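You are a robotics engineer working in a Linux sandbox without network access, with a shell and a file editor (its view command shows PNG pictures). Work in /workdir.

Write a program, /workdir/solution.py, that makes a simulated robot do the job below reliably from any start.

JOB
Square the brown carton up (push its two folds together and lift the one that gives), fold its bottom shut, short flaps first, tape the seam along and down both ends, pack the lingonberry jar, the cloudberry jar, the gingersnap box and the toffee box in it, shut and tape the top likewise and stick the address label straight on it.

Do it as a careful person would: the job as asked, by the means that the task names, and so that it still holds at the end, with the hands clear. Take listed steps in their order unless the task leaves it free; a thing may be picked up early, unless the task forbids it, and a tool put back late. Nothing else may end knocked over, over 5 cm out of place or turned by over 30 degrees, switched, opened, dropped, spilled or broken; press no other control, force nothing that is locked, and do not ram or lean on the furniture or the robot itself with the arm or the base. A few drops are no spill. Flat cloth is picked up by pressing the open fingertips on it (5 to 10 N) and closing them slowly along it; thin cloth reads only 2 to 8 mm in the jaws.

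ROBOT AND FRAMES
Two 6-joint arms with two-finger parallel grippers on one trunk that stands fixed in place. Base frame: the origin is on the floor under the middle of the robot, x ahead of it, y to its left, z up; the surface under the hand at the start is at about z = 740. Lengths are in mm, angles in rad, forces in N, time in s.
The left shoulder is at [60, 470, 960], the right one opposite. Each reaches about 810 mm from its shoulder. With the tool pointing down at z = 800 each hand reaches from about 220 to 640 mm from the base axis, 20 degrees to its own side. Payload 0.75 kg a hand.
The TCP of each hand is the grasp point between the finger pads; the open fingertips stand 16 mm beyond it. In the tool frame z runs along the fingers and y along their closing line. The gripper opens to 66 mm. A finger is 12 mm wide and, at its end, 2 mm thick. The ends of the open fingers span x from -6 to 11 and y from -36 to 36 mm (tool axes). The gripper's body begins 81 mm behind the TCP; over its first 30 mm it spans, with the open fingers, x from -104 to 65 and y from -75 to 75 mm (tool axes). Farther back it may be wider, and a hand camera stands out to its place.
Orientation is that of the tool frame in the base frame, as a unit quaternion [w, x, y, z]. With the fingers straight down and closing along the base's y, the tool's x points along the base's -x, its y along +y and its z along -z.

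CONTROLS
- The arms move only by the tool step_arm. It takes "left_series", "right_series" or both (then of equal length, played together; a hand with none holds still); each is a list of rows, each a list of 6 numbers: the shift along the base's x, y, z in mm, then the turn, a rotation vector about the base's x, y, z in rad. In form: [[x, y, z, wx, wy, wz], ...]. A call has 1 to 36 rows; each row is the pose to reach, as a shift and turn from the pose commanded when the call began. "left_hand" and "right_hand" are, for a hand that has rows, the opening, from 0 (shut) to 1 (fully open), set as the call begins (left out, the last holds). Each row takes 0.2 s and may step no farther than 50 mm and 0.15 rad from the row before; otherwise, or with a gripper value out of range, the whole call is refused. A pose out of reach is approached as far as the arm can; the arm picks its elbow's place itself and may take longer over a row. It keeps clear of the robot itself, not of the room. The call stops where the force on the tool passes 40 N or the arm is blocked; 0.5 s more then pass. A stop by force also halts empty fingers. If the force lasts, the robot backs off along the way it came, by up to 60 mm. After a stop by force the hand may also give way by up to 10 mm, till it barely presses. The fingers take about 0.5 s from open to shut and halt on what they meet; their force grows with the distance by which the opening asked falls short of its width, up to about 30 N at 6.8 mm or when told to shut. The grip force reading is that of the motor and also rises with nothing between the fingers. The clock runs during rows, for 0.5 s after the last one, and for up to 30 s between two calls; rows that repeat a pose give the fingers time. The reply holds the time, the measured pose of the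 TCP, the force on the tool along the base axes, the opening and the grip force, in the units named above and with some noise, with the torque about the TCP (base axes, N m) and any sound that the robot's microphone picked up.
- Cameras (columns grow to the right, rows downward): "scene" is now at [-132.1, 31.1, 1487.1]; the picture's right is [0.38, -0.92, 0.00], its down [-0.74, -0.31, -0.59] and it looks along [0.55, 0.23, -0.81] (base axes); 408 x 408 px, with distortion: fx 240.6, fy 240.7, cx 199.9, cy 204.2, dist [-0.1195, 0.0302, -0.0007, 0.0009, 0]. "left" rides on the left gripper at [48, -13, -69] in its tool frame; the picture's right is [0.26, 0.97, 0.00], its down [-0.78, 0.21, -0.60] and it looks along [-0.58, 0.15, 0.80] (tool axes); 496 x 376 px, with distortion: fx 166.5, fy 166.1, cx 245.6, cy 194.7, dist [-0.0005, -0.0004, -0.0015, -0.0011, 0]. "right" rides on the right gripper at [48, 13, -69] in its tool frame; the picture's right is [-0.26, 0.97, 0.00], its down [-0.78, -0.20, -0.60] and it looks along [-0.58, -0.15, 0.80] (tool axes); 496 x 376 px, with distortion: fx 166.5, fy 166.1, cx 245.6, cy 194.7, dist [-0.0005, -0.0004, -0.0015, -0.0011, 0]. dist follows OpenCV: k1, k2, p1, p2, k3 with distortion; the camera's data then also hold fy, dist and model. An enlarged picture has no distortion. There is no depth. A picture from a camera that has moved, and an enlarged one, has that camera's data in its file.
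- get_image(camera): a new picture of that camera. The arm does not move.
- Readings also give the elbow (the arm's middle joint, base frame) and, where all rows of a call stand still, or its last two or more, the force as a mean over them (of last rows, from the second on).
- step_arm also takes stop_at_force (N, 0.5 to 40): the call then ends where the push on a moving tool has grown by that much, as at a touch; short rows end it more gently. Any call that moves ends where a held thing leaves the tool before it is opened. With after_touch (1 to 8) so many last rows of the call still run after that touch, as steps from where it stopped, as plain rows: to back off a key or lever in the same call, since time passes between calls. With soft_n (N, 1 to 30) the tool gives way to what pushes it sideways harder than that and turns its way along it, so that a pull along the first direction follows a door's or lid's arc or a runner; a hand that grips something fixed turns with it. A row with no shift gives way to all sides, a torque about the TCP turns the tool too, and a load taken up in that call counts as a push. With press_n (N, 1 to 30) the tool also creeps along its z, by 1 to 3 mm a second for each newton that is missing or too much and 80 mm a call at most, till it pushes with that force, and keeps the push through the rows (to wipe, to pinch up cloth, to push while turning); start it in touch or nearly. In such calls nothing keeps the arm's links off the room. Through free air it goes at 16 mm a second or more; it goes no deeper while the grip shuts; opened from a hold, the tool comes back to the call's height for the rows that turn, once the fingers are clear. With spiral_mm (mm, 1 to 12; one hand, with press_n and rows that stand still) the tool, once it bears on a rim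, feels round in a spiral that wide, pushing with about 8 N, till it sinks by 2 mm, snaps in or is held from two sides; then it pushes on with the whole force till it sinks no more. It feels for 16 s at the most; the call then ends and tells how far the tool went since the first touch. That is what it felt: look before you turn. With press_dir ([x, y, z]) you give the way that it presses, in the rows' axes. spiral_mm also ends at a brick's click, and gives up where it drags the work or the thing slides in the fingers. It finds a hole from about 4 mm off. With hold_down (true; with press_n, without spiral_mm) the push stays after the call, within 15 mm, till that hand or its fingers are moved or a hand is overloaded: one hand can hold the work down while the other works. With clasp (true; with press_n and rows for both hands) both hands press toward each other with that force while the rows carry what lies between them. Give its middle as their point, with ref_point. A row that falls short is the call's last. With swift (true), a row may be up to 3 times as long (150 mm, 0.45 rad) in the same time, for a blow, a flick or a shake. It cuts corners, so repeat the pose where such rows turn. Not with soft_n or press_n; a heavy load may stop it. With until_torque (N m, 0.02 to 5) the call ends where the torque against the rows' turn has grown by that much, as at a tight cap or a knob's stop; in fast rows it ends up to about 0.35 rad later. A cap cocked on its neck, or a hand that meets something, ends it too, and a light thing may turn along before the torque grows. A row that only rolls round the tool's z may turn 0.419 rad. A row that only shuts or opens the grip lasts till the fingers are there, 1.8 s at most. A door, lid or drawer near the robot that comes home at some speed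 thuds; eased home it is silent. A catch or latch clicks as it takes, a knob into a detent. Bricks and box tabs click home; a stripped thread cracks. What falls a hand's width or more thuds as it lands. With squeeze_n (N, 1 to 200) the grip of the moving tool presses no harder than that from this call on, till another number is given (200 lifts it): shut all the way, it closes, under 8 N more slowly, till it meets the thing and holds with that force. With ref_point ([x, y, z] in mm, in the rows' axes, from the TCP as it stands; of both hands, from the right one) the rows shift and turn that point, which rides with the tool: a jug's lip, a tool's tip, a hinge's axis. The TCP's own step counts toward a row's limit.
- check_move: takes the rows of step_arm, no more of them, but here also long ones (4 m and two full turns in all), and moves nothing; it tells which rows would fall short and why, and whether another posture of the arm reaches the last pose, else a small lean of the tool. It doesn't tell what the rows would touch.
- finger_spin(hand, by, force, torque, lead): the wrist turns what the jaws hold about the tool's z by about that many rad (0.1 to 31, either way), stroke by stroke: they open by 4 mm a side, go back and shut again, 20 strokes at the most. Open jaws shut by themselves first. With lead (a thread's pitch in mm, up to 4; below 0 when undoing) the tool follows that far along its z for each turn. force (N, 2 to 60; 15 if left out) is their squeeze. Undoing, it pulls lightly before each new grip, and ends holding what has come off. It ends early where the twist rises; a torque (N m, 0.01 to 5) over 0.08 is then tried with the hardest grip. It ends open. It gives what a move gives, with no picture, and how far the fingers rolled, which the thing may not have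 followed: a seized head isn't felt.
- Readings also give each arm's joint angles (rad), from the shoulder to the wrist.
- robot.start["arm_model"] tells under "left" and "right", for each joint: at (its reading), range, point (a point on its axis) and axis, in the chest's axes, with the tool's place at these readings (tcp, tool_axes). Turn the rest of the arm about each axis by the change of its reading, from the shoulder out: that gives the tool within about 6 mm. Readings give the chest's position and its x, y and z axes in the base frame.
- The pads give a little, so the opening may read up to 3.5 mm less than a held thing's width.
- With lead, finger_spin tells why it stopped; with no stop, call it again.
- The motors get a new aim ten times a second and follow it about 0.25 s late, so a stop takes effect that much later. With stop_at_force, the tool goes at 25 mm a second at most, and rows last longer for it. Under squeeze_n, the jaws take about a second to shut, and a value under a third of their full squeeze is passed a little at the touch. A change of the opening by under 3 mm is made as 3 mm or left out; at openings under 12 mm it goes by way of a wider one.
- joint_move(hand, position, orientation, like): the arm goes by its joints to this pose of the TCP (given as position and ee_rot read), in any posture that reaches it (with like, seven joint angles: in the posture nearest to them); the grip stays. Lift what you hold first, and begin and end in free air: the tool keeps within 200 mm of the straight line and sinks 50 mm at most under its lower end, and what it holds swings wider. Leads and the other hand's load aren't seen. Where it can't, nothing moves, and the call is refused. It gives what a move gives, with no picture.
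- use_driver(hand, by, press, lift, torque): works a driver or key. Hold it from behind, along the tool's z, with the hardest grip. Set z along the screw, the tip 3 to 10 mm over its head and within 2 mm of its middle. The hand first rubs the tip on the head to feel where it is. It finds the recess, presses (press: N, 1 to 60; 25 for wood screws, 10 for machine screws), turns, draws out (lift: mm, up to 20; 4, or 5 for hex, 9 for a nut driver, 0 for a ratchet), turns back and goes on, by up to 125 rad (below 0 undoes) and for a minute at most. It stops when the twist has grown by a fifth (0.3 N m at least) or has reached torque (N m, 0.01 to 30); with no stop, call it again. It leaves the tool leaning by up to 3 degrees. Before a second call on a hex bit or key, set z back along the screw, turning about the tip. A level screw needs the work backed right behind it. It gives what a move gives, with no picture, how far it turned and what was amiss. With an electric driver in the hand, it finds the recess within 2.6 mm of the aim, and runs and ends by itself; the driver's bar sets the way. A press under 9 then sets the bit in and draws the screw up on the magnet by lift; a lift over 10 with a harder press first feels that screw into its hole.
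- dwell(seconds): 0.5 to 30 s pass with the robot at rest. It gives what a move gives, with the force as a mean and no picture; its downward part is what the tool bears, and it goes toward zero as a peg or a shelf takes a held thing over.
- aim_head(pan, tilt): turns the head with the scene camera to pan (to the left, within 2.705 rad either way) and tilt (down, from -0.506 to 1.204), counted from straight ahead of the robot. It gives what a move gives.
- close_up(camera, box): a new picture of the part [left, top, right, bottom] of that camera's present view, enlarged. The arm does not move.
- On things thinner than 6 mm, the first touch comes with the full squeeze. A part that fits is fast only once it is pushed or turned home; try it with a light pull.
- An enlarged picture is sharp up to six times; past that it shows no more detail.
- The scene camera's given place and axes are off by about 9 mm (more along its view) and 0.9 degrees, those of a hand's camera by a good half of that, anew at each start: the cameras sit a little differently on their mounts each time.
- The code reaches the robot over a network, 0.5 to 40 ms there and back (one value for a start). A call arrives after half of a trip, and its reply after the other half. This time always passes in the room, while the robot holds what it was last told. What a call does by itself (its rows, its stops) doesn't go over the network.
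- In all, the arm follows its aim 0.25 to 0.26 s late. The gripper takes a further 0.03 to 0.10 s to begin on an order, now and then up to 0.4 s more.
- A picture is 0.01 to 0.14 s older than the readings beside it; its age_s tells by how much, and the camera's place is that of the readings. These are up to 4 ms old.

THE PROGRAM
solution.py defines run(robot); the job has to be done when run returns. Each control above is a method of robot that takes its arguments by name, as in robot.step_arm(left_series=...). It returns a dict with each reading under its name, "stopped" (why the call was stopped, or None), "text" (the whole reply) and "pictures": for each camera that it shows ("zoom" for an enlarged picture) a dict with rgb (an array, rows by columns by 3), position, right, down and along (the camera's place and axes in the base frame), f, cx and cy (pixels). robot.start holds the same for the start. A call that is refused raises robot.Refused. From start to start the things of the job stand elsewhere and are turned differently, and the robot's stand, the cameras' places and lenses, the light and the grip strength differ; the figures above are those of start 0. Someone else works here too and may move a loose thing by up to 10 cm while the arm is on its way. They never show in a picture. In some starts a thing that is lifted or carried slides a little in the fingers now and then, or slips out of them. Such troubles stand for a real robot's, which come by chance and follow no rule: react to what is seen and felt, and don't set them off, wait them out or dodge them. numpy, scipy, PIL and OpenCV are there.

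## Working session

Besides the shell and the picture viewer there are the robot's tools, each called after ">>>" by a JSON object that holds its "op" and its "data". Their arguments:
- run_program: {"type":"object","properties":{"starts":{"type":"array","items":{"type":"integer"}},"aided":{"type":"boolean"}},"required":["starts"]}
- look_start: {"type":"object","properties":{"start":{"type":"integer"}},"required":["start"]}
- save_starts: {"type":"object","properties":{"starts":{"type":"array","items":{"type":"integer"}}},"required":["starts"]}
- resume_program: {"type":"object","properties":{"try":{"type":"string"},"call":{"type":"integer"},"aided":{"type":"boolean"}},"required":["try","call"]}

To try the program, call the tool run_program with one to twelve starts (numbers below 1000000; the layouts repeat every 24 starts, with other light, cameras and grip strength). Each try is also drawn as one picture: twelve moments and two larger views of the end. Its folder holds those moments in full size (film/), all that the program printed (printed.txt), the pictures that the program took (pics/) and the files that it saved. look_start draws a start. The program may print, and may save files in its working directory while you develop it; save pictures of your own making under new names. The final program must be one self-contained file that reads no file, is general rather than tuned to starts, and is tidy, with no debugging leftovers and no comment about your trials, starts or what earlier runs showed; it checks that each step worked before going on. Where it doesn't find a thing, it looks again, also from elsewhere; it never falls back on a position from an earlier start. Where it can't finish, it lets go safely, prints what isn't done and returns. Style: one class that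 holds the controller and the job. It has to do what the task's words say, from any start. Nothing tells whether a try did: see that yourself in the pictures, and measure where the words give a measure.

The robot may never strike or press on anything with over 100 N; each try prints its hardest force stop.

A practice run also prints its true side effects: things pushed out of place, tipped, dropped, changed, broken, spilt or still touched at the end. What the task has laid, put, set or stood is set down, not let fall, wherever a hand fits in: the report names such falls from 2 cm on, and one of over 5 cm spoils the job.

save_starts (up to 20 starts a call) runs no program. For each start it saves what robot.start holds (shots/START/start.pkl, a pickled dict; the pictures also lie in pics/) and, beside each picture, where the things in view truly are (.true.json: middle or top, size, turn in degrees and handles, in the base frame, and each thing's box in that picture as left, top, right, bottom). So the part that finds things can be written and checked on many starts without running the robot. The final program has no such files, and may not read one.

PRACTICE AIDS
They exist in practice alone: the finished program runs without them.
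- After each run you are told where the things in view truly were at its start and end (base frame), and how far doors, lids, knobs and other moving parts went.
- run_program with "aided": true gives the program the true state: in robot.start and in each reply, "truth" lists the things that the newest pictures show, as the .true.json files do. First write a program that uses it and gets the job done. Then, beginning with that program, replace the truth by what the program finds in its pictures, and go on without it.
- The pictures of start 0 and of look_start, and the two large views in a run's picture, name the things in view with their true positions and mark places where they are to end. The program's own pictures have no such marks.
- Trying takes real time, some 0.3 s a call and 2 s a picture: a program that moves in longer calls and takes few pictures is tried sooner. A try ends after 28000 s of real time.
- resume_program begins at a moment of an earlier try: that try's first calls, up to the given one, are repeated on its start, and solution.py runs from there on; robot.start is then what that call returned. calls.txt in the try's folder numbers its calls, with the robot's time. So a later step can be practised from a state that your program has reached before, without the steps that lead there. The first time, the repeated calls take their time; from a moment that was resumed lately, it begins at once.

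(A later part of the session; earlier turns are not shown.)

```bash
cd /workdir/dev; cat c5_job.py
```

```text
class Job:
    # ------------------------------------------------------- what steps share

    def pick(self, what, ways, grips, touch=(), without=(), **options):
        """The way with the most room for a step: its key, its paths and the postures in which it begins."""
        grips = grips if isinstance(grips, dict) else dict.fromkeys(HANDS, grips)
        room, key, paths, tracks = self.choose(ways, self.obstacles('carton', *without), list(touch), openings=grips, **options)
        if room < -8:
            raise Failed(f'there is no room to {what}')
        return key, paths, {h: t[0] for h, t in tracks.items()}

    def begin(self, starts, opening):
        """Bring hands to where a step begins; a hand that has no part in it waits aside."""
        self.park(*[h for h in HANDS if h not in starts])
        self.travel(starts, opening if isinstance(opening, dict) else dict.fromkeys(starts, opening))

    def go_to_carton(self, starts, opening):
        self.begin(starts, opening)
        self.confirm_carton()

    def leave_carton(self, expected, *others):
        self.set_carton(expected)
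        self.park(*HANDS)
        self.see_carton(*others)

    def work(self, poses, **options):
        """Follow poses that are given in the carton's floor frame."""
        self.follow(on_floor(self.carton, poses), **options)

    def press(self, poses, stride, **options):
        """The same where the hands may be held up; says whether they may still press harder."""
        went = self.play(self.trace(on_floor(self.carton, poses), stride), **options)
        return went and max(np.linalg.norm(self.reading[h + '_ft_force']) for h in poses[0]) < 31

    def rise(self, hands, by, stride=12):
        self.follow({h: [raised(self.aimed(h), by)] for h in hands}, stride=stride)

    def reach_across(self):
        return np.linalg.norm(np.subtract(*[position + axes @ TOE for position, axes in map(self.pose, HANDS)]))

    def touch_down(self, poses):
        """Lower the hands to about these poses, till they bear on something; gives how far each then is above its pose."""
        def pressing(hand):
            return vec(-self.lag(hand)[2] / 3.5, self.reading[hand + '_ft_force'][2] / 9)

        self.work([lifted(poses, 22)])
        self.work([lifted(poses, 7)], stride=4, rest=1)
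        free, loose = {h: pressing(h) for h in poses}, list(poses)
        for height in np.arange(5, -18, -2):
            self.work([{h: raised(poses[h], height) for h in loose}], rest=1)
            loose = [h for h in loose if (pressing(h) - free[h]).max() < 1]
            if not loose:
                return {h: self.pose(h)[0][2] - TABLE - poses[h][0][2] for h in poses}
        raise Failed('a hand finds nothing to bear on')

    # ---------------------------------------------------------- squaring it up

    def squaring(self):
        """Where the flat carton is to be squared up, and how far it is shoved meanwhile."""
        if 'flat' not in self.places:
            self.places['flat'] = self.squaring_place(self.carton)[1]
        if self.places['flat'] is None:
            raise Failed('there is no room to square the carton up')
        return self.places['flat']

    def drag(self):
        goal = self.squaring()[0]
        _, paths, starts = self.pick('drag the carton', self.drag_ways(self.carton, goal), 66)
        self.go_to_carton(starts, 66)
        level = self.touch_down({h: relative(self.carton['floor'], path[1]) for h, path in paths.items()})
        self.follow({h: [raised(pose, level[h] - 1.5) for pose in path[2:]] for h, path in paths.items()}, stride=7, press_n=8, press_dir=[0, 0, -1])
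        self.rise(paths, 65)
        for hand in paths:
            self.take_in(hand, 1.0)
        self.leave_carton(goal, self.carton)

    def square_up(self):
        before, lean = self.carton, self.carton['lean']
        shove = self.squaring()[1] if lean < FLAT else 0
        keys, paths, starts = self.pick('square the carton up', self.square_ways(self.carton, shove), 0)
        self.go_to_carton(starts, 0)
        if lean >= FLAT:
            self.touch_down({'left': raised(relative(self.carton['floor'], paths['left'][1]), -1)})
            self.follow({'right': paths['right'][1:2]})
        elif self.lift_fold(shove, keys, (7.8, 6.5, 9.0)[self.tries['square_up', None] % 3 - 1]):
            lean = 60
        else:
            return self.leave_carton(before, *leaning(before))
        self.bend_over(shove, keys, lean)
        self.leave_carton(squared(before, shove), *leaning(before))

    def lift_fold(self, shove, keys, height):
        """Push the flat carton's folds together, the right one at this height, and lift it; says whether it came up."""
        def at(lean, squeeze, sink=2.5):
            return {h: raised(self.at_fold(h, lean, squeeze, shove, *keys[h]), level[h] - sink * (h == 'left')) for h in HANDS}

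        level = dict.fromkeys(HANDS, 0.0)
        level = self.touch_down({h: raised(pose, -(pose[0] + pose[1] @ HEEL)[2]) for h, pose in at(2, -12).items()})
        lean = math.degrees((height - 2) / 140)
        self.work([at(lean, -12)], stride=1)
        self.settle('right', within=0.7)
        pressed, flat = 0.0, None
        for squeeze in range(5, 56, 3):
            gentle = self.press([at(lean + 0.24 * max(0.0, pressed - 5), squeeze)], 4, rest=1)
            pressed = self.reach_across() - 340 + squeeze
            if pressed > 8:
                flat = flat or self.reach_across()
                if self.reach_across() < flat - 3:
                    break
                if pressed > 40 or not gentle:
                    self.call('dwell', seconds=3)
                    break
        self.press([at(22, 0.7 * squeeze), at(35, 0.35 * squeeze)], 6)
        if self.has_opened():
            self.work([at(48, 4), at(60, 2, 0)], stride=6)
            return True
        if self.reach_across() > 334:
            self.press([at(22, 0.4 * squeeze), at(4, 0.4 * squeeze), at(4, -14)], 6)
        else:
            self.rise(['right'], 30)
            self.work([at(45, -12)], stride=6)
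        self.rise(HANDS, 60)
        return False

    def bend_over(self, shove, keys, lean):
        """Take the carton well past square, so that it is about square when it has sprung back."""
        def at(*leans):
            return [{h: self.at_fold(h, a, 2 * (a < 85), shove, *keys[h]) for h in HANDS} for a in leans]

        self.work(at(*[a for a in (20, 35, 48, 60, 70, 80, 88, 95, 102, 110, 120) if a > min(lean, 119)]), stride=6)
        for lean in (130, 138, 146):
            if not self.press(at(lean), 6):
                break
        self.work(at(lean - 12, 110, 100, 89), stride=8)
        self.work([{h: (p + vec(SIDE[h] * 14, 0, 6), r) for h, (p, r) in at(88)[0].items()}])

    # ------------------------------------------------------ carrying the carton

    def workplace(self):
        """The carton as it is to stand while its next end is shut."""
        top = UPRIGHT if BOTTOM_UP in self.taped else BOTTOM_UP
        if top not in self.places:
            self.places[top] = self.working_place(top)[1]
        if self.places[top] is None:
            raise Failed('there is no room to work on the carton')
        return self.places[top]

    def stand_up(self):
        """One carry toward the workplace: straight there, or first to where the carton can be turned, or up on its end."""
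        before, goal = self.carton, self.workplace()
        if before['top'] is None:
            place = self.turning_place(before, goal['top'])[1] if self.tries['stand_up', None] % 3 else before
            if place is not before and place is not None:
                goal = place
            elif min(self.carrying_room(before, goal), self.room_for(self.pinch_ways(before, goal), 30, 0)) < 6:
                goal = self.standing_place(before, goal['top'])[1]
        if goal is None:
            raise Failed('there is no room to stand the carton up')
        _, paths, starts = self.pick('carry the carton', self.pinch_ways(before, goal), 30)
        (hand, path), = paths.items()
        self.go_to_carton(starts, 30)
        self.settle(hand)
        self.follow({hand: path[1:2]}, stride=8)
        self.grip({hand: 0})
        self.follow({hand: path[2:-2]}, stride=15)
        self.follow({hand: path[-2:-1]}, stride=4)
        self.grip({hand: 30})
        self.follow({hand: path[-1:]}, stride=12)
        self.leave_carton({**goal, 'upper': before['upper'].copy()}, before)

    def roll_over(self):
        before, goal = self.carton, self.lying_place(self.carton)[1]
        if goal is None:
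            raise Failed('there is no room to turn the carton over')
        _, paths, starts = self.pick('turn the carton over', self.roll_over_ways(before, goal), 32)
        self.go_to_carton(starts, 32)
        self.follow({h: p[1:2] for h, p in paths.items()})
        self.settle(*HANDS)
        self.follow({h: p[2:3] for h, p in paths.items()}, stride=4)
        self.bear({h: -SIDE[h] * 11 * before['floor'][1][:, 0] for h in HANDS})
        clasped = self.reach_across()
        for k in range(3, len(paths['left']) - 2):
            self.follow({h: p[k:k + 1] for h, p in paths.items()}, stride=8, swing=0.06)
            if self.reach_across() < clasped - 8:
                break
        self.bear(dict.fromkeys(HANDS))
        across = unit(self.pose('right')[0] - self.pose('left')[0])
        self.follow({h: [(self.aimed(h)[0] + SIDE[h] * 22 * across, self.aimed(h)[1])] for h in HANDS}, stride=6)
        self.rise(HANDS, 50)
        self.leave_carton(goal, before)

    # ---------------------------------------------------------------- the flaps

    def with_flaps(self, angle, *which):
        return {**self.carton, 'upper': np.where(np.isin(np.arange(4), which), angle, self.carton['upper'])}

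    def fold_short_flaps(self):
        def at(*angles):
            return [{h: self.at_short_flap(h, top, a, *keys[h]) for h in HANDS} for a in angles]

        top = self.carton['top']
        keys, _, starts = self.pick('fold the short flaps', self.short_flap_ways(self.carton), 66)
        self.go_to_carton(starts, 66)
        self.work(at(-25))
        self.work(at(*range(-15, 121, 15)), stride=10)
        self.work(at(135, 145, 155, 163) if top == BOTTOM_UP else at(135, 144), stride=4)
        self.call('dwell', seconds=4)
        self.work(at(125, 105, 80, 50), stride=12)
        self.rise(HANDS, 50)
        self.leave_carton(self.with_flaps(90 if top == BOTTOM_UP else 80, 1, 3))

    def fold_long_flaps(self):
        empty = self.carton['top'] == BOTTOM_UP
        (first, side, *_), paths, starts = self.pick('fold a long flap', self.first_flap_ways(self.carton), 50, carton_boxes(self.carton, *SIDES))
        second = OTHER[first]
        self.go_to_carton(starts, {first: ASTRIDE * empty, second: 30 if empty else 66})
        self.follow({h: p[1:2] for h, p in paths.items()}, stride=10)
        if empty:
            self.grip({second: 0})
        self.follow({first: paths[first][2:]}, stride=8)
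        self.bear({first: -14 * UP})
        if empty:
            self.grip({second: 30})
        self.follow({second: paths[second][:1]}, stride=12)
        self.set_carton(self.with_flaps(90, 1 + side))
        _, path, starts = self.pick('fold the other long flap', self.long_flap_ways(self.carton, second, -side), 0,
                                    self.arm_boxes(first, self.aim[first]), enough=10)
        paths.update(path)
        self.travel(starts, {second: 0})
        self.follow({second: paths[second][1:]}, stride=8)
        self.bear({second: -8 * UP})
        self.bear(dict.fromkeys(HANDS))
        self.follow({h: [p[-1], p[-2], p[-4], raised(p[-5], 10), raised(p[-5], 50)] for h, p in paths.items()}, stride=12)
        self.leave_carton(self.with_flaps(48, 0, 2))

    def splay(self):
        def at(*angles):
            return [{h: self.at_long_flap(h, UPRIGHT, a, 55, *keys[h], True) for h in HANDS} for a in angles]

        keys, _, starts = self.pick('bend the long flaps out', self.splay_ways(self.carton), 0)
        self.go_to_carton(starts, 0)
        self.work(at(20, *range(0, -111, -22)), stride=8)
        self.call('dwell', seconds=4)
        self.work(at(-85, -60, -35), stride=10)
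        self.rise(HANDS, 60)
        self.leave_carton(self.with_flaps(SPLAYED[0], 0, 2))

    # ------------------------------------------------------------------- taping

    def take_gun(self):
        self.see('gun')
        _, paths, starts = self.pick('take the tape gun', self.gun_ways(self.things['gun']), 45, without=('gun',), bends={'right': 1}, enough=5)
        self.begin(starts, 45)
        self.confirm('gun', 'right')
        path = paths['right']
        self.follow({'right': [raised(path[1], 35)]})
        self.settle('right')
        self.follow({'right': path[1:2]}, stride=10)
        self.grip({'right': 0}, 5)
        if abs(self.width('right') - HANDLE) > 4:
            raise Failed('the hand has not got the tape gun by its handle')
        self.places.setdefault('gun', self.things['gun'])
        self.follow({'right': path[2:-1]}, stride=10, swing=0.06)
        del self.world['gun']
        self.set_grasp(GUN_GRASP)
        self.opening['right'] = HANDLE
        self.follow({'right': path[-1:]}, stride=12)

    def put_gun_back(self):
        """It is laid down the way it was taken up, so that its nose is on the table before the hand gets steep."""
        self.see_grasp()
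        grasp = self.grasp
        self.set_grasp(None)
        ways = ((key, {'right': paths['right'][::-1]}) for key, paths in self.gun_ways(self.places['gun'], grasp))
        key, _, starts = self.pick('put the tape gun back', ways, 45, bends={'right': 1}, enough=5)
        self.set_grasp(grasp)
        self.travel(starts, pace=0.6)
        self.see_grasp()
        path = dict(self.gun_ways(self.places['gun'], self.grasp))[key]['right'][::-1]
        self.follow({'right': path[1:2]}, stride=10)
        self.set_grasp(None)
        self.set_thing('gun', self.places['gun'])
        self.follow({'right': path[2:-1]}, stride=8, swing=0.06)
        self.grip({'right': 45}, 4)
        self.follow({'right': path[-1:]}, stride=12)
        self.park('right')
        self.see('gun')

    def roller(self):
        """The roller's middle in the carton's floor frame, as the arm's readings have it."""
        return relative(self.carton['floor'], within(within(self.pose('right'), self.grasp), (ROLLER, np.eye(3))))[0]

    def guide(self, *stations, **options):
        """Take the roller through stations (way, lean, off), and note how far it strays from the seam."""
        self.work([{'right': self.at_seam(self.grasp, self.carton['top'], *s, self.steer, self.tilt)} for s in stations], **options)
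        self.steer = np.clip(self.steer - 0.8 * self.roller()[1], -16, 16)
        if self.width('right') < HANDLE - 8:
            raise Failed('the tape gun has slipped out')

    def stick(self, way, lean):
        """Press the roller on till the tape is heard to take; gives the depth of the push."""
        self.guide((way, lean, 8), stride=10, rest=1)
        middle, normal = outline(self.carton['top'], way)
        for off in np.arange(-3, -46, -3):
            self.guide((way, lean, off), stride=3, rest=1)
            if 'rip' in self.heard() or (self.roller() - middle) @ normal - off > 20:
                return off
        raise Failed('the tape does not take')

    def roll_on(self, off, *stations):
        """Roll the tape on through stations (way, lean), pressing deeper wherever it isn't heard to run."""
        for station in stations:
            self.guide((*station, off), stride=6)
            for _ in range(3):
                if 'rip' in self.heard():
                    break
                off -= 4
                self.guide((*station, off), stride=3, rest=1)
        return off

    def hold_down(self, hold, clear):
        top = self.carton['top']
        self.travel({'left': self.posture('left', within(self.carton['floor'], self.on_top(top, clear + 20, *hold)))}, {'left': 66})
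        self.work([{'left': self.on_top(top, z, *hold)} for z in (clear, -5)], stride=9)
        self.bear({'left': -13 * UP})

    def let_go(self):
        self.bear({'left': None})
        self.rise(['left'], 40, 9)
        self.set_carton(self.with_flaps(90, *range(4)))
        self.park('left')

    def tape(self):
        """One strip: up the right end, along the seam and down the left end, while the left hand holds the carton."""
        before, top, shut = self.carton, self.carton['top'], self.with_flaps(90, *range(4))
        self.take_gun()
        self.see_grasp()
        (lean, hold), _, starts = self.pick('tape the right end', self.first_end_ways(shut, self.grasp), {'left': 66, 'right': HANDLE},
                                            carton_boxes(shut), bends=TAPING)
        self.travel({'right': starts['right']}, pace=0.6)
        self.confirm_carton()
        self.hold_down(hold, 45)
        self.see_grasp(True)
        self.steer = self.tilt = 0.0
        off = self.stick(FIRST, lean)
        self.guide((FIRST - 12, lean, off - 2), (FIRST - 14, lean, 8), (112, lean, 14), stride=6)
        self.stick(130, lean)
        self.guide((128, lean, 12), (110, 0.7 * lean, 16), (92, -10, 16), stride=8)
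        off = self.roll_on(self.stick(92, -10) - 9, (68, -5), (44, 0), (20, 0))
        self.let_go()
        self.roll_on(off, (-3, 5), (-26, 10), (-49, 10), (-72, 10), (-95, 10))
        _, lean, self.tilt, hold = self.last_end_way(self.carton, self.grasp, self.obstacles('carton'))
        self.steer = 0.0
        self.guide((-95, 15, 11), (-111, 35, 12), (-125, lean, 12), (-134, lean, 12), stride=7)
        self.hold_down(hold, 10)
        self.roll_on(self.stick(-134, lean) - 5, (LAST, lean))
        self.guide((LAST, lean, 16), stride=5)
        self.let_go()
        self.work([{'right': self.cutting(self.grasp, top)}], stride=10)
        self.put_gun_back()
        self.see_carton(before)
        if self.is_taped():
            self.taped.add(top)

    # ------------------------------------------------------------------ packing

    def take_item(self, hand, name, dips):
        room, dip, paths, tracks = self.item_room(hand, name, self.things[name], dips)
        if room < -8:
            raise Failed(f'there is no room to take the {name}')
        self.begin({hand: tracks[hand][0]}, min(66, SIZES[name][1] + 16))
        shift = self.confirm(name, hand)
        above, on = [(position + shift, axes) for position, axes in paths[hand]]
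        self.follow({hand: [raised(on, 35)]})
        self.settle(hand)
        self.follow({hand: [on]}, stride=8)
        self.grip({hand: 0}, 6, squeeze_n=200 if 'jar' in name else 9)
        if not self.has_item(hand, name):
            raise Failed(f'the hand has not got the {name}')
        self.opening[hand] = SIZES[name][1]
        del self.world[name]
        self.load[hand] = name, self.things[name], [above, on]
        self.held[hand] = placed(relative(self.item_grasp(name, dip), (np.zeros(3), np.eye(3))), [block(-SIZES[name] / 2, SIZES[name] / 2)])
        self.follow({hand: [above]}, stride=10)

    def has_item(self, hand, name):
        return -(12 if 'jar' in name else 6) < self.width(hand) - SIZES[name][1] < 4

    def set_item(self, hand, name, frame, path):
        self.travel({hand: self.posture(hand, path[0])}, pace=0.8)
        if not self.has_item(hand, name):
            raise Failed(f'the {name} has slipped out')
        self.follow({hand: path[1:-1] + [raised(path[-1], 12)]}, stride=12)
        self.settle(hand)
        self.follow({hand: path[-1:]}, stride=4)
        self.grip({hand: SIZES[name][1] + 10}, 4, squeeze_n=200)
        self.held[hand], self.load[hand] = [], None
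        self.follow({hand: path[-2::-1]}, stride=10)
        self.set_thing(name, (frame[0], rz(yaw_of(frame))))
        self.note_set(hand, name)
        self.park(hand)

    def pack(self):
        """Put the next item in, or pass it on to where the right hand can take it."""
        name = ITEMS[len(self.packed)]
        self.see(name)
        room, (dip, frame), paths, _ = self.packing_way(name)
        if self.item_room('right', name, self.things[name], [dip])[0] < 5 - 5 * (self.tries['pack', name] > 1):
            _, place, dips = self.passing_place(name, dip)
            if place is None:
                raise Failed(f'there is no room to pass the {name} on')
            _, dip, paths, _ = self.item_room('left', name, place, dips)
            self.take_item('left', name, [dip])
            self.set_item('left', name, place, paths['left'])
        else:
            self.take_item('right', name, [dip])
            self.set_item('right', name, frame, paths['right'])
            self.packed.append(name)
        self.see_carton()
        if len(self.packed) == len(ITEMS):
            self.world = {k: v for k, v in self.world.items() if k not in ITEMS}

    # ---------------------------------------------------------------- labelling

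    def label(self):
        self.see('label')
        key, paths, starts = self.pick('take the label', self.peel_ways(self.things['label']), 20,
                                       self.world['label'] + self.world['carton'], ('label',))
        path = paths['left']
        self.begin(starts, 20)
        self.confirm('label')
        self.follow({'left': path[1:2]})
        self.settle('left')
        self.follow({'left': path[2:3]}, stride=6)
        self.grip({'left': 0}, 5)
        self.follow({'left': path[3:]}, stride=6)
        self.lay_label(key)
        self.labelled = self.find_label()

    def lay_label(self, key):
        """The label's free end is laid on first, and held by the right hand while the left one lets go."""
        def on(x, z=0.0):
            return {'right': raised(self.on_label(x, y, skew, dip), z)}

        y, free, slope = LABEL_PLACE, LABEL[1] - LABEL_PINCH, 33 - key[1]
        skew, dip = self.pick('wipe the label', self.wipe_ways(y), 44, carton_boxes(self.carton))[0]
        self.travel({'left': self.posture('left', within(self.carton['floor'], self.over_top(key, y, 95, 0, 20)))}, pace=0.6)
        self.settle('left')
        for angles in ((38, 32), (26, 20), (14, 8, 2)):
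            self.work([{'left': self.over_top(key, y, free * sin(a), np.interp(a, (5, 30), (slope, 0)), free * (1 - cos(a)) - 2)} for a in angles], stride=5)
        self.travel({'right': self.posture('right', within(self.carton['floor'], on(30, 40)['right']))}, {'right': 44})
        self.work([on(30, 2), on(30, -7)], stride=6)
        self.grip({'left': 13})
        self.work([{'left': self.over_top(key, y, height, slope, x)} for height, x in ((3, -28), (12, -60), (50, -70))], stride=5)
        self.work([on(30, 12)])
        self.park('left')
        for x in range(48, -49, -16):
            self.work([on(x, 10), on(x, -2)], stride=6)
            self.bear({'right': -6 * UP})
            self.push.clear()
            self.work([on(x, 10)], stride=6)
        self.work([on(-48, 22), on(50, 22)], grips={'right': 6})
        self.work([on(50, -4), on(-52, -4), on(-52, 30)], stride=6)
        self.leave_carton(self.carton)

    # ------------------------------------------------------------------ the job

    def init_job(self):
        self.carton, self.places, self.load = None, {}, dict.fromkeys(HANDS)
        self.taped, self.packed, self.labelled = set(), [], False
        self.steer = self.tilt = 0.0
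        self.tries = collections.Counter()

    def astray(self, place, step):
        """Whether the carton is too far from a place; the more often it was taken there, the less exact it has to be."""
        off, tries = relative(self.carton['floor'], place['floor']), self.tries[step, self.carton['top']]
        return tries < 4 and (np.linalg.norm(off[0]) > 14 + 7 * tries or abs(yaw_of(off)) > 5 + 2 * tries)

    def next_step(self):
        """What the carton, as it was last seen, needs next."""
        top, lean, flaps = (self.carton[k] for k in ('top', 'lean', 'upper'))
        if top is None:
            if lean < FLAT and self.astray(self.squaring()[0], 'drag'):
                return self.drag
            return self.square_up if lean < 74 else self.stand_up
        if top in self.taped:
            return self.roll_over if top == BOTTOM_UP else self.label
        if not self.packed and np.abs(flaps).max() < 25 and self.astray(self.workplace(), 'stand_up'):
            return self.stand_up
        if top == UPRIGHT and len(self.packed) < len(ITEMS):
            return self.splay if max(flaps[::2]) > -35 and not self.packed else self.pack
        if min(flaps[::2]) > 25:
            return self.tape
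        return self.fold_short_flaps if min(flaps[1::2]) < 62 else self.fold_long_flaps

    def let_everything_go(self):
        """After a mishap: put down what the hands carry, take them off the carton and bring them aside."""
        self.push.clear()
        if self.grasp is not None and self.width('right') < HANDLE - 8:
            self.set_grasp(None)
        for hand in HANDS:
            if self.load[hand] and not self.has_item(hand, self.load[hand][0]):
                self.held[hand], self.load[hand] = [], None
            if not self.held[hand]:
                self.grip({hand: np.clip(self.width(hand) + 16, 30, 66)}, squeeze_n=200)
        for hand in HANDS:
            with contextlib.suppress(Failed):
                self.rise([hand], 30)
                self.rise([hand], 50)
        self.park(*[h for h in HANDS if not self.held[h]])
        if self.grasp is not None:
            self.put_gun_back()
        for hand in HANDS:
            if self.load[hand]:
                self.set_item(hand, *self.load[hand])

    def do_job(self):
        mishaps = 0
        while not self.labelled:
            try:
                step = self.next_step()
                key = step.__name__, ITEMS[len(self.packed)] if step == self.pack else self.carton['top']
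                self.tries[key] += 1
                if self.tries[key] > 6:
                    break
                step()
            except Failed as mishap:
                print(f'Mishap: {mishap}.')
                mishaps += 1
                self.let_everything_go()
                if mishaps > 10:
                    break
                self.take_stock()

    def undone(self):
        steps = {'square the carton up': self.taped or (self.carton and self.carton['lean'] > 74), 'shut and tape the bottom': BOTTOM_UP in self.taped,
                 **{f'pack the {name}': name in self.packed for name in ITEMS},
                 'shut and tape the top': UPRIGHT in self.taped, 'stick the label on': self.labelled}
        return [step for step, done in steps.items() if not done]

    def run(self):
        try:
            self.get_ready()
            self.do_job()
        except Failed as mishap:
            print(f'Giving up: {mishap}.')
        with contextlib.suppress(Failed):
            self.park(*HANDS)
        print('Not done: ' + ', '.join(self.undone()) + '.' if self.undone() else 'The carton is packed, taped and labelled.')
```

```bash
cd /workdir/dev; sed -n 262,300p c4_shape.py; cat c1_motion.py
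```

```text
            yield (hand, side, skew, dip), {hand: path, other: [raised(hold, 85), hold]}

    def splay_ways(self, carton):
        """Each hand bends one long flap out of the way."""
        return tuple(self.ways_of_each(carton, {h: [(way * SIDE[h], s, d) for d in (50, 60) for s in (25, 12, 0, -12)] for h in HANDS},
                                       lambda h, *key: [self.at_long_flap(h, carton['top'], a, 55, *key, True) for a in (20, -30, -70, -110)])
                     for way in (1, -1))

    def first_end_ways(self, carton, grasp):
        top = carton['top']
        for lean in (-65, -55, -45):
            gun = [self.at_seam(grasp, top, *p) for p in ((FIRST, lean, 25), (FIRST, lean), (124, lean), (95, -10), (25, -5))]
            for hold in ((-12, 0, 0, 45), (-12, 0, 0, 37), (-12, 0, 15, 37)):
                yield (lean, hold), on_floor(carton, [{'left': self.on_top(top, 0, *hold), 'right': g} for g in gun])

    def last_end_way(self, carton, grasp, avoid, beat=-np.inf):
        """The room, the gun's lean and tilt, and the left hand's hold for the left end, where the arms cross.
        The more level the gun, the less does the roller's push pry the jaws open."""
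        top, walls, gun = carton['top'], carton_boxes(carton), placed(grasp, GUN)
        holds = list(itertools.product((10, -30), (0, 35), (-10, 15, -30, 35, -50), (45, 55, 35, 65)))
        best = (beat, None, None, None)
        for lean, tilt in ((78, 0), (78, 14), (78, 26), (72, 26)):
            path = [self.at_seam(grasp, top, *p, tilt=tilt) for p in ((-125, lean, 12), (-134, lean, -5), (LAST, lean))] + [self.cutting(grasp, top)]
            right, room = inverse('right', *map(np.array, zip(*[within(carton['floor'], p) for p in path])), TAPING['right'])
            room = min(room.min() - 10, self.clearance('right', right, avoid, walls, 22, gun).min() + 10)
            if room > best[0] and best[0] < 15:
                poses = [within(carton['floor'], self.on_top(top, -6, *hold)) for hold in holds]
                left, reach = inverse('left', *map(np.array, zip(*poses)), TAPING['left'])
                reach = np.minimum(reach, self.clearance('left', left, avoid, walls, 66, []) - 4) + 10
                apart = self.clearance('left', left, [], self.arm_boxes('right', right[1], 22, gun), 66, []) - 4
                rooms = np.minimum(np.minimum(apart, reach), room)
                k = np.argmax(rooms + 0.05 * np.minimum(apart, 50))
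                best = max(best, (rooms[k], lean, tilt, holds[k]), key=lambda b: b[0])
        return best

    def pinch_ways(self, carton, goal):
        """A hand pinches a flap and carries the carton to its goal."""
        frames = carried(carton, goal['frame'], 12)
        panels = carton_panels(carton)
class Motion:
    SAG = vec(0, -3.9, -1.8, -12, -3, 0) / 1000           # rad for each N m of the arm's weight
    RUB = vec(2.4, 9.0, 8.3, 2.8, 4.1, 3.1) / 1000        # rad that a joint trails its command
    GIVE = vec(4, 4, 6, 37, 37, 60) / 1000                # rad for each N m of a load
    RUB_LOADED = vec(0, 1.5, 0, 0, 0, 0) / 1000           # and more for each N m

    def init_motion(self, robot):
        self.robot = robot
        self.reading = robot.start
        self.joint_error = {h: np.zeros(6) for h in HANDS}
        self.mount_error = {c: np.zeros(6) for c in HANDS + ('scene',)}
        self.aim, self.sent, self.slack, self.trim = {}, {}, {}, {}
        self.grasp = None
        self.push = {}
        self.opening = {h: 66.0 for h in HANDS}
        self.held = {h: [] for h in HANDS}
        self.world, self.things, self.wood = {}, {}, {}
        for hand in HANDS:
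            self.restart(hand)
            self.resync(hand)

    # ------------------------------------------------------------------ arms

    def call(self, name, **arguments):
        reply = getattr(self.robot, name)(**arguments)
        if 'left_position' in reply:
            self.reading = reply
        return reply

    def heard(self):
        return ' '.join(line for line in self.reading['text'].splitlines() if line.startswith('heard'))

    def read_joints(self, hand):
        return np.delete(np.array(self.reading[hand + '_joint angles'], float), 2)

    def joints(self, hand):
        return self.read_joints(hand) + self.joint_error[hand]

    def pose(self, hand):
        return forward(hand, self.joints(hand))

    def aimed(self, hand):
        return forward(hand, self.aim[hand])

    def width(self, hand):
        return self.reading[hand + '_gripper_width']

    def restart(self, hand):
        """Take the arm's present pose as the commanded one."""
        self.aim[hand] = self.joints(hand)
        self.sent[hand] = self.read_joints(hand)
        self.slack[hand] = np.zeros(6)
        self.trim[hand] = np.zeros(6)

    def resync(self, hand):
        """In free air: reckon the commanded pose anew from the reading."""
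        self.aim[hand] = self.joints(hand)
        self.trim[hand] = np.zeros(6)
        self.sent[hand] = self.order(hand, self.aim[hand])

    def order(self, hand, q):
        """The joint command that brings the soft, rubbing joints to the true angles q."""
        self.slack[hand] = np.clip(self.slack[hand] + (q - self.aim[hand]) / 0.002, -1, 1)
        self.trim[hand] = self.trim[hand] * np.exp(-np.abs(q - self.aim[hand]) / 0.08)
        self.aim[hand] = q
        weight = arm_weight(hand, q)
        order = q - self.joint_error[hand] + self.SAG * weight + self.trim[hand]
        if hand == 'right' and self.grasp is not None:
            order = order + self.GIVE * joint_torques(*joint_axes(hand, q), within(forward(hand, q), self.grasp)[0], 3.0 * UP)
        if hand in self.push:
            position, axes = forward(hand, q)
            order = order + self.GIVE * joint_torques(*joint_axes(hand, q), position + TIP * axes[:, 2], axes @ self.push[hand])
        return order + self.slack[hand] * (self.RUB + self.RUB_LOADED * np.abs(weight))

    def send(self, orders, grips=None, **options):
        """Play lists of joint commands; says whether the arms went through without a stop."""
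        hands = list(orders)
        self.opening.update(grips or {})
        last = {h: self.sent[h] for h in hands}
        rows = []
        for step in zip(*orders.values()):
            step = dict(zip(hands, step))
            parts = max(self.row_count(h, last[h], step[h]) for h in hands)
            rows += [{h: last[h] + (step[h] - last[h]) * (k + 1) / parts for h in hands} for k in range(parts)]
            last = step
        while rows:
            series = {h: [] for h in hands}
            begin = {h: forward(h, self.sent[h]) for h in hands}
            count = 0
            for row in rows[:36]:
                poses = {h: forward(h, row[h]) for h in hands}
                turns = {h: turn_of(poses[h][1] @ begin[h][1].T) for h in hands}
                if max(np.linalg.norm(t) for t in turns.values()) > 2.8:
                    break
                for h in hands:
                    series[h].append([float(v) for v in (*(poses[h][0] - begin[h][0]), *turns[h])])
                count += 1
            arguments = {h + '_series': series[h] for h in hands}
            arguments.update({h + '_hand': float(np.clip(w / 66.0, 0, 1)) for h, w in (grips or {}).items()})
            if self.call('step_arm', **arguments, **options)['stopped']:
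                for h in hands:
                    self.restart(h)
                return False
            self.sent.update(rows[count - 1])
            rows = rows[count:]
            if any(f'{h} hand out of reach' in self.reading['text'] and np.abs(self.sent[h] - self.read_joints(h)).max() > 0.1 for h in hands):
                for h in hands:
                    self.resync(h)
                return False
        return True

    @staticmethod
    def row_count(hand, q0, q1):
        p, r = forward(hand, np.linspace(q0, q1, 7))
        turns = turn_of(r[1:] @ np.swapaxes(r[:-1], 1, 2))
        return max(1, math.ceil(6 * max(np.linalg.norm(np.diff(p, axis=0), axis=1).max() / 46,
                                        np.linalg.norm(turns, axis=1).max() / 0.138)))

    def play(self, tracks, grips=None, rest=0, **options):
        """Play lists of true joint angles, one list a hand; the shorter list waits at its end."""
        length = max(len(t) for t in tracks.values()) + rest
        return self.send({h: [self.order(h, t[min(i, len(t) - 1)]) for i in range(length)] for h, t in tracks.items()}, grips, **options)

    def leap(self, hand, q):
        """Go by the joints, which is the only sure way through the straight wrist."""
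        orders = np.linspace(self.sent[hand], self.order(hand, q), 7)[1:]
        position, axes = forward(hand, orders[-1])
        try:
            went = not self.call('joint_move', hand=hand, position=position.tolist(), like=np.insert(orders[-1], 2, 0).tolist(),
                                 orientation=np.roll(Rotation.from_matrix(axes).as_quat(), 1).tolist())['stopped']
            self.sent[hand] = orders[-1]
        except self.robot.Refused:
            went = self.send({hand: list(orders)})
        if not went or np.abs(self.joints(hand) - q).max() > 0.15:
            self.resync(hand)
            return False
        return True

    def trace(self, paths, stride=20.0, swing=0.09):
        """Joint tracks along straight lines through poses (position, axes), the hands in step."""
        tracks = {}
        for hand, poses in subdivide({h: [self.aimed(h), *p] for h, p in paths.items()}, stride, swing).items():
            track, room = inverse(hand, *poses, np.sign(self.aim[hand][4]))
            if room[1:].min() < min(-11, room[0] - 1) or np.abs(np.diff(track, axis=0)).max() > 1.2:
                raise Failed(f'the {hand} hand cannot reach {np.round(paths[hand][-1][0])}')
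            tracks[hand] = list(track[1:])
        return tracks

    def follow(self, paths, stride=20.0, swing=0.09, grips=None, **options):
        """Go along straight lines through poses. The joints' friction can feign a push, so one stop is passed over."""
        tracks = self.trace(paths, stride, swing)
        if not self.play(tracks, grips, **options):
            done = int(np.argmin(sum(np.abs(np.array(t) - self.aim[h]).sum(axis=1) for h, t in tracks.items())))
            if not self.play({h: t[done:] for h, t in tracks.items()}, grips, **options):
                raise Failed(f'the {" or the ".join(paths)} hand is held up')

    def grip(self, grips, rows=3, **options):
        return self.send({h: [self.sent[h]] * rows for h in grips}, grips, **options)

    def bear(self, forces):
        """Let the fingertips press with about these forces, which turn with the hands, from now on; None ends it."""
        for hand, force in forces.items():
            self.push.pop(hand, None)
            if force is not None:
                self.push[hand] = self.aimed(hand)[1].T @ force
        return self.send({h: list(np.linspace(self.sent[h], self.order(h, self.aim[h]), 6)[1:]) for h in forces})

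    def lag(self, hand):
        """How far the TCP is behind its aim."""
        return self.aimed(hand)[0] - self.pose(hand)[0]

    def take_in(self, hand, part):
        """In free air: put a part of the lag down to the commanded pose, which is known only by reckoning."""
        position, axes = forward(hand, self.sent[hand])
        twist = turn_of(self.pose(hand)[1] @ self.aimed(hand)[1].T)
        axes = turn(part * twist * (np.linalg.norm(twist) > 0.025)) @ axes
        self.sent[hand] = inverse(hand, position - part * self.lag(hand), axes, np.sign(self.sent[hand][4]))[0]

    def settle(self, *hands, within=1.5):
        """In free air: take out what is left between aim and reading."""
        for _ in range(2):
            orders = {}
            for h in hands:
                miss = self.aim[h] - self.joints(h)
                if np.linalg.norm(self.lag(h)) > within or np.abs(miss).max() > 0.015 * within:
                    moving = np.abs(miss) > 0.002
                    self.trim[h] = self.trim[h] + np.where(moving, 0.8 * miss, 0)
                    self.slack[h] = np.where(moving, np.sign(miss), self.slack[h])
                    orders[h] = list(np.linspace(self.sent[h], self.order(h, self.aim[h]), 5)[1:])
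            if orders:
                self.send(orders)

    # --------------------------------------------------------------- cameras

    def corrected(self, camera, picture, q=None, joint_error=None, mount=None):
        """A picture with its camera's true place."""
        mount = self.mount_error[camera] if mount is None else mount
        if camera == 'scene':
            axes = np.column_stack([picture['right'], picture['down'], picture['along']])
            return displaced(picture, picture['position'] + axes @ mount[:3], axes @ turn(mount[3:]) @ axes.T)
        q = self.read_joints(camera) if q is None else q
        joint_error = self.joint_error[camera] if joint_error is None else joint_error
        (p0, r0), (p1, r1) = forward(camera, q), forward(camera, q + joint_error)
        return displaced(picture, p1 + r1 @ (r0.T @ (picture['position'] - p0) + mount[:3]), r1 @ turn(mount[3:]) @ r0.T)

    def picture(self, camera):
        return self.call('get_image', camera=camera)['pictures'][camera]

    def enlarged(self, camera, box):
        return self.call('close_up', camera=camera, box=[int(round(v)) for v in box])['pictures']['zoom']
```

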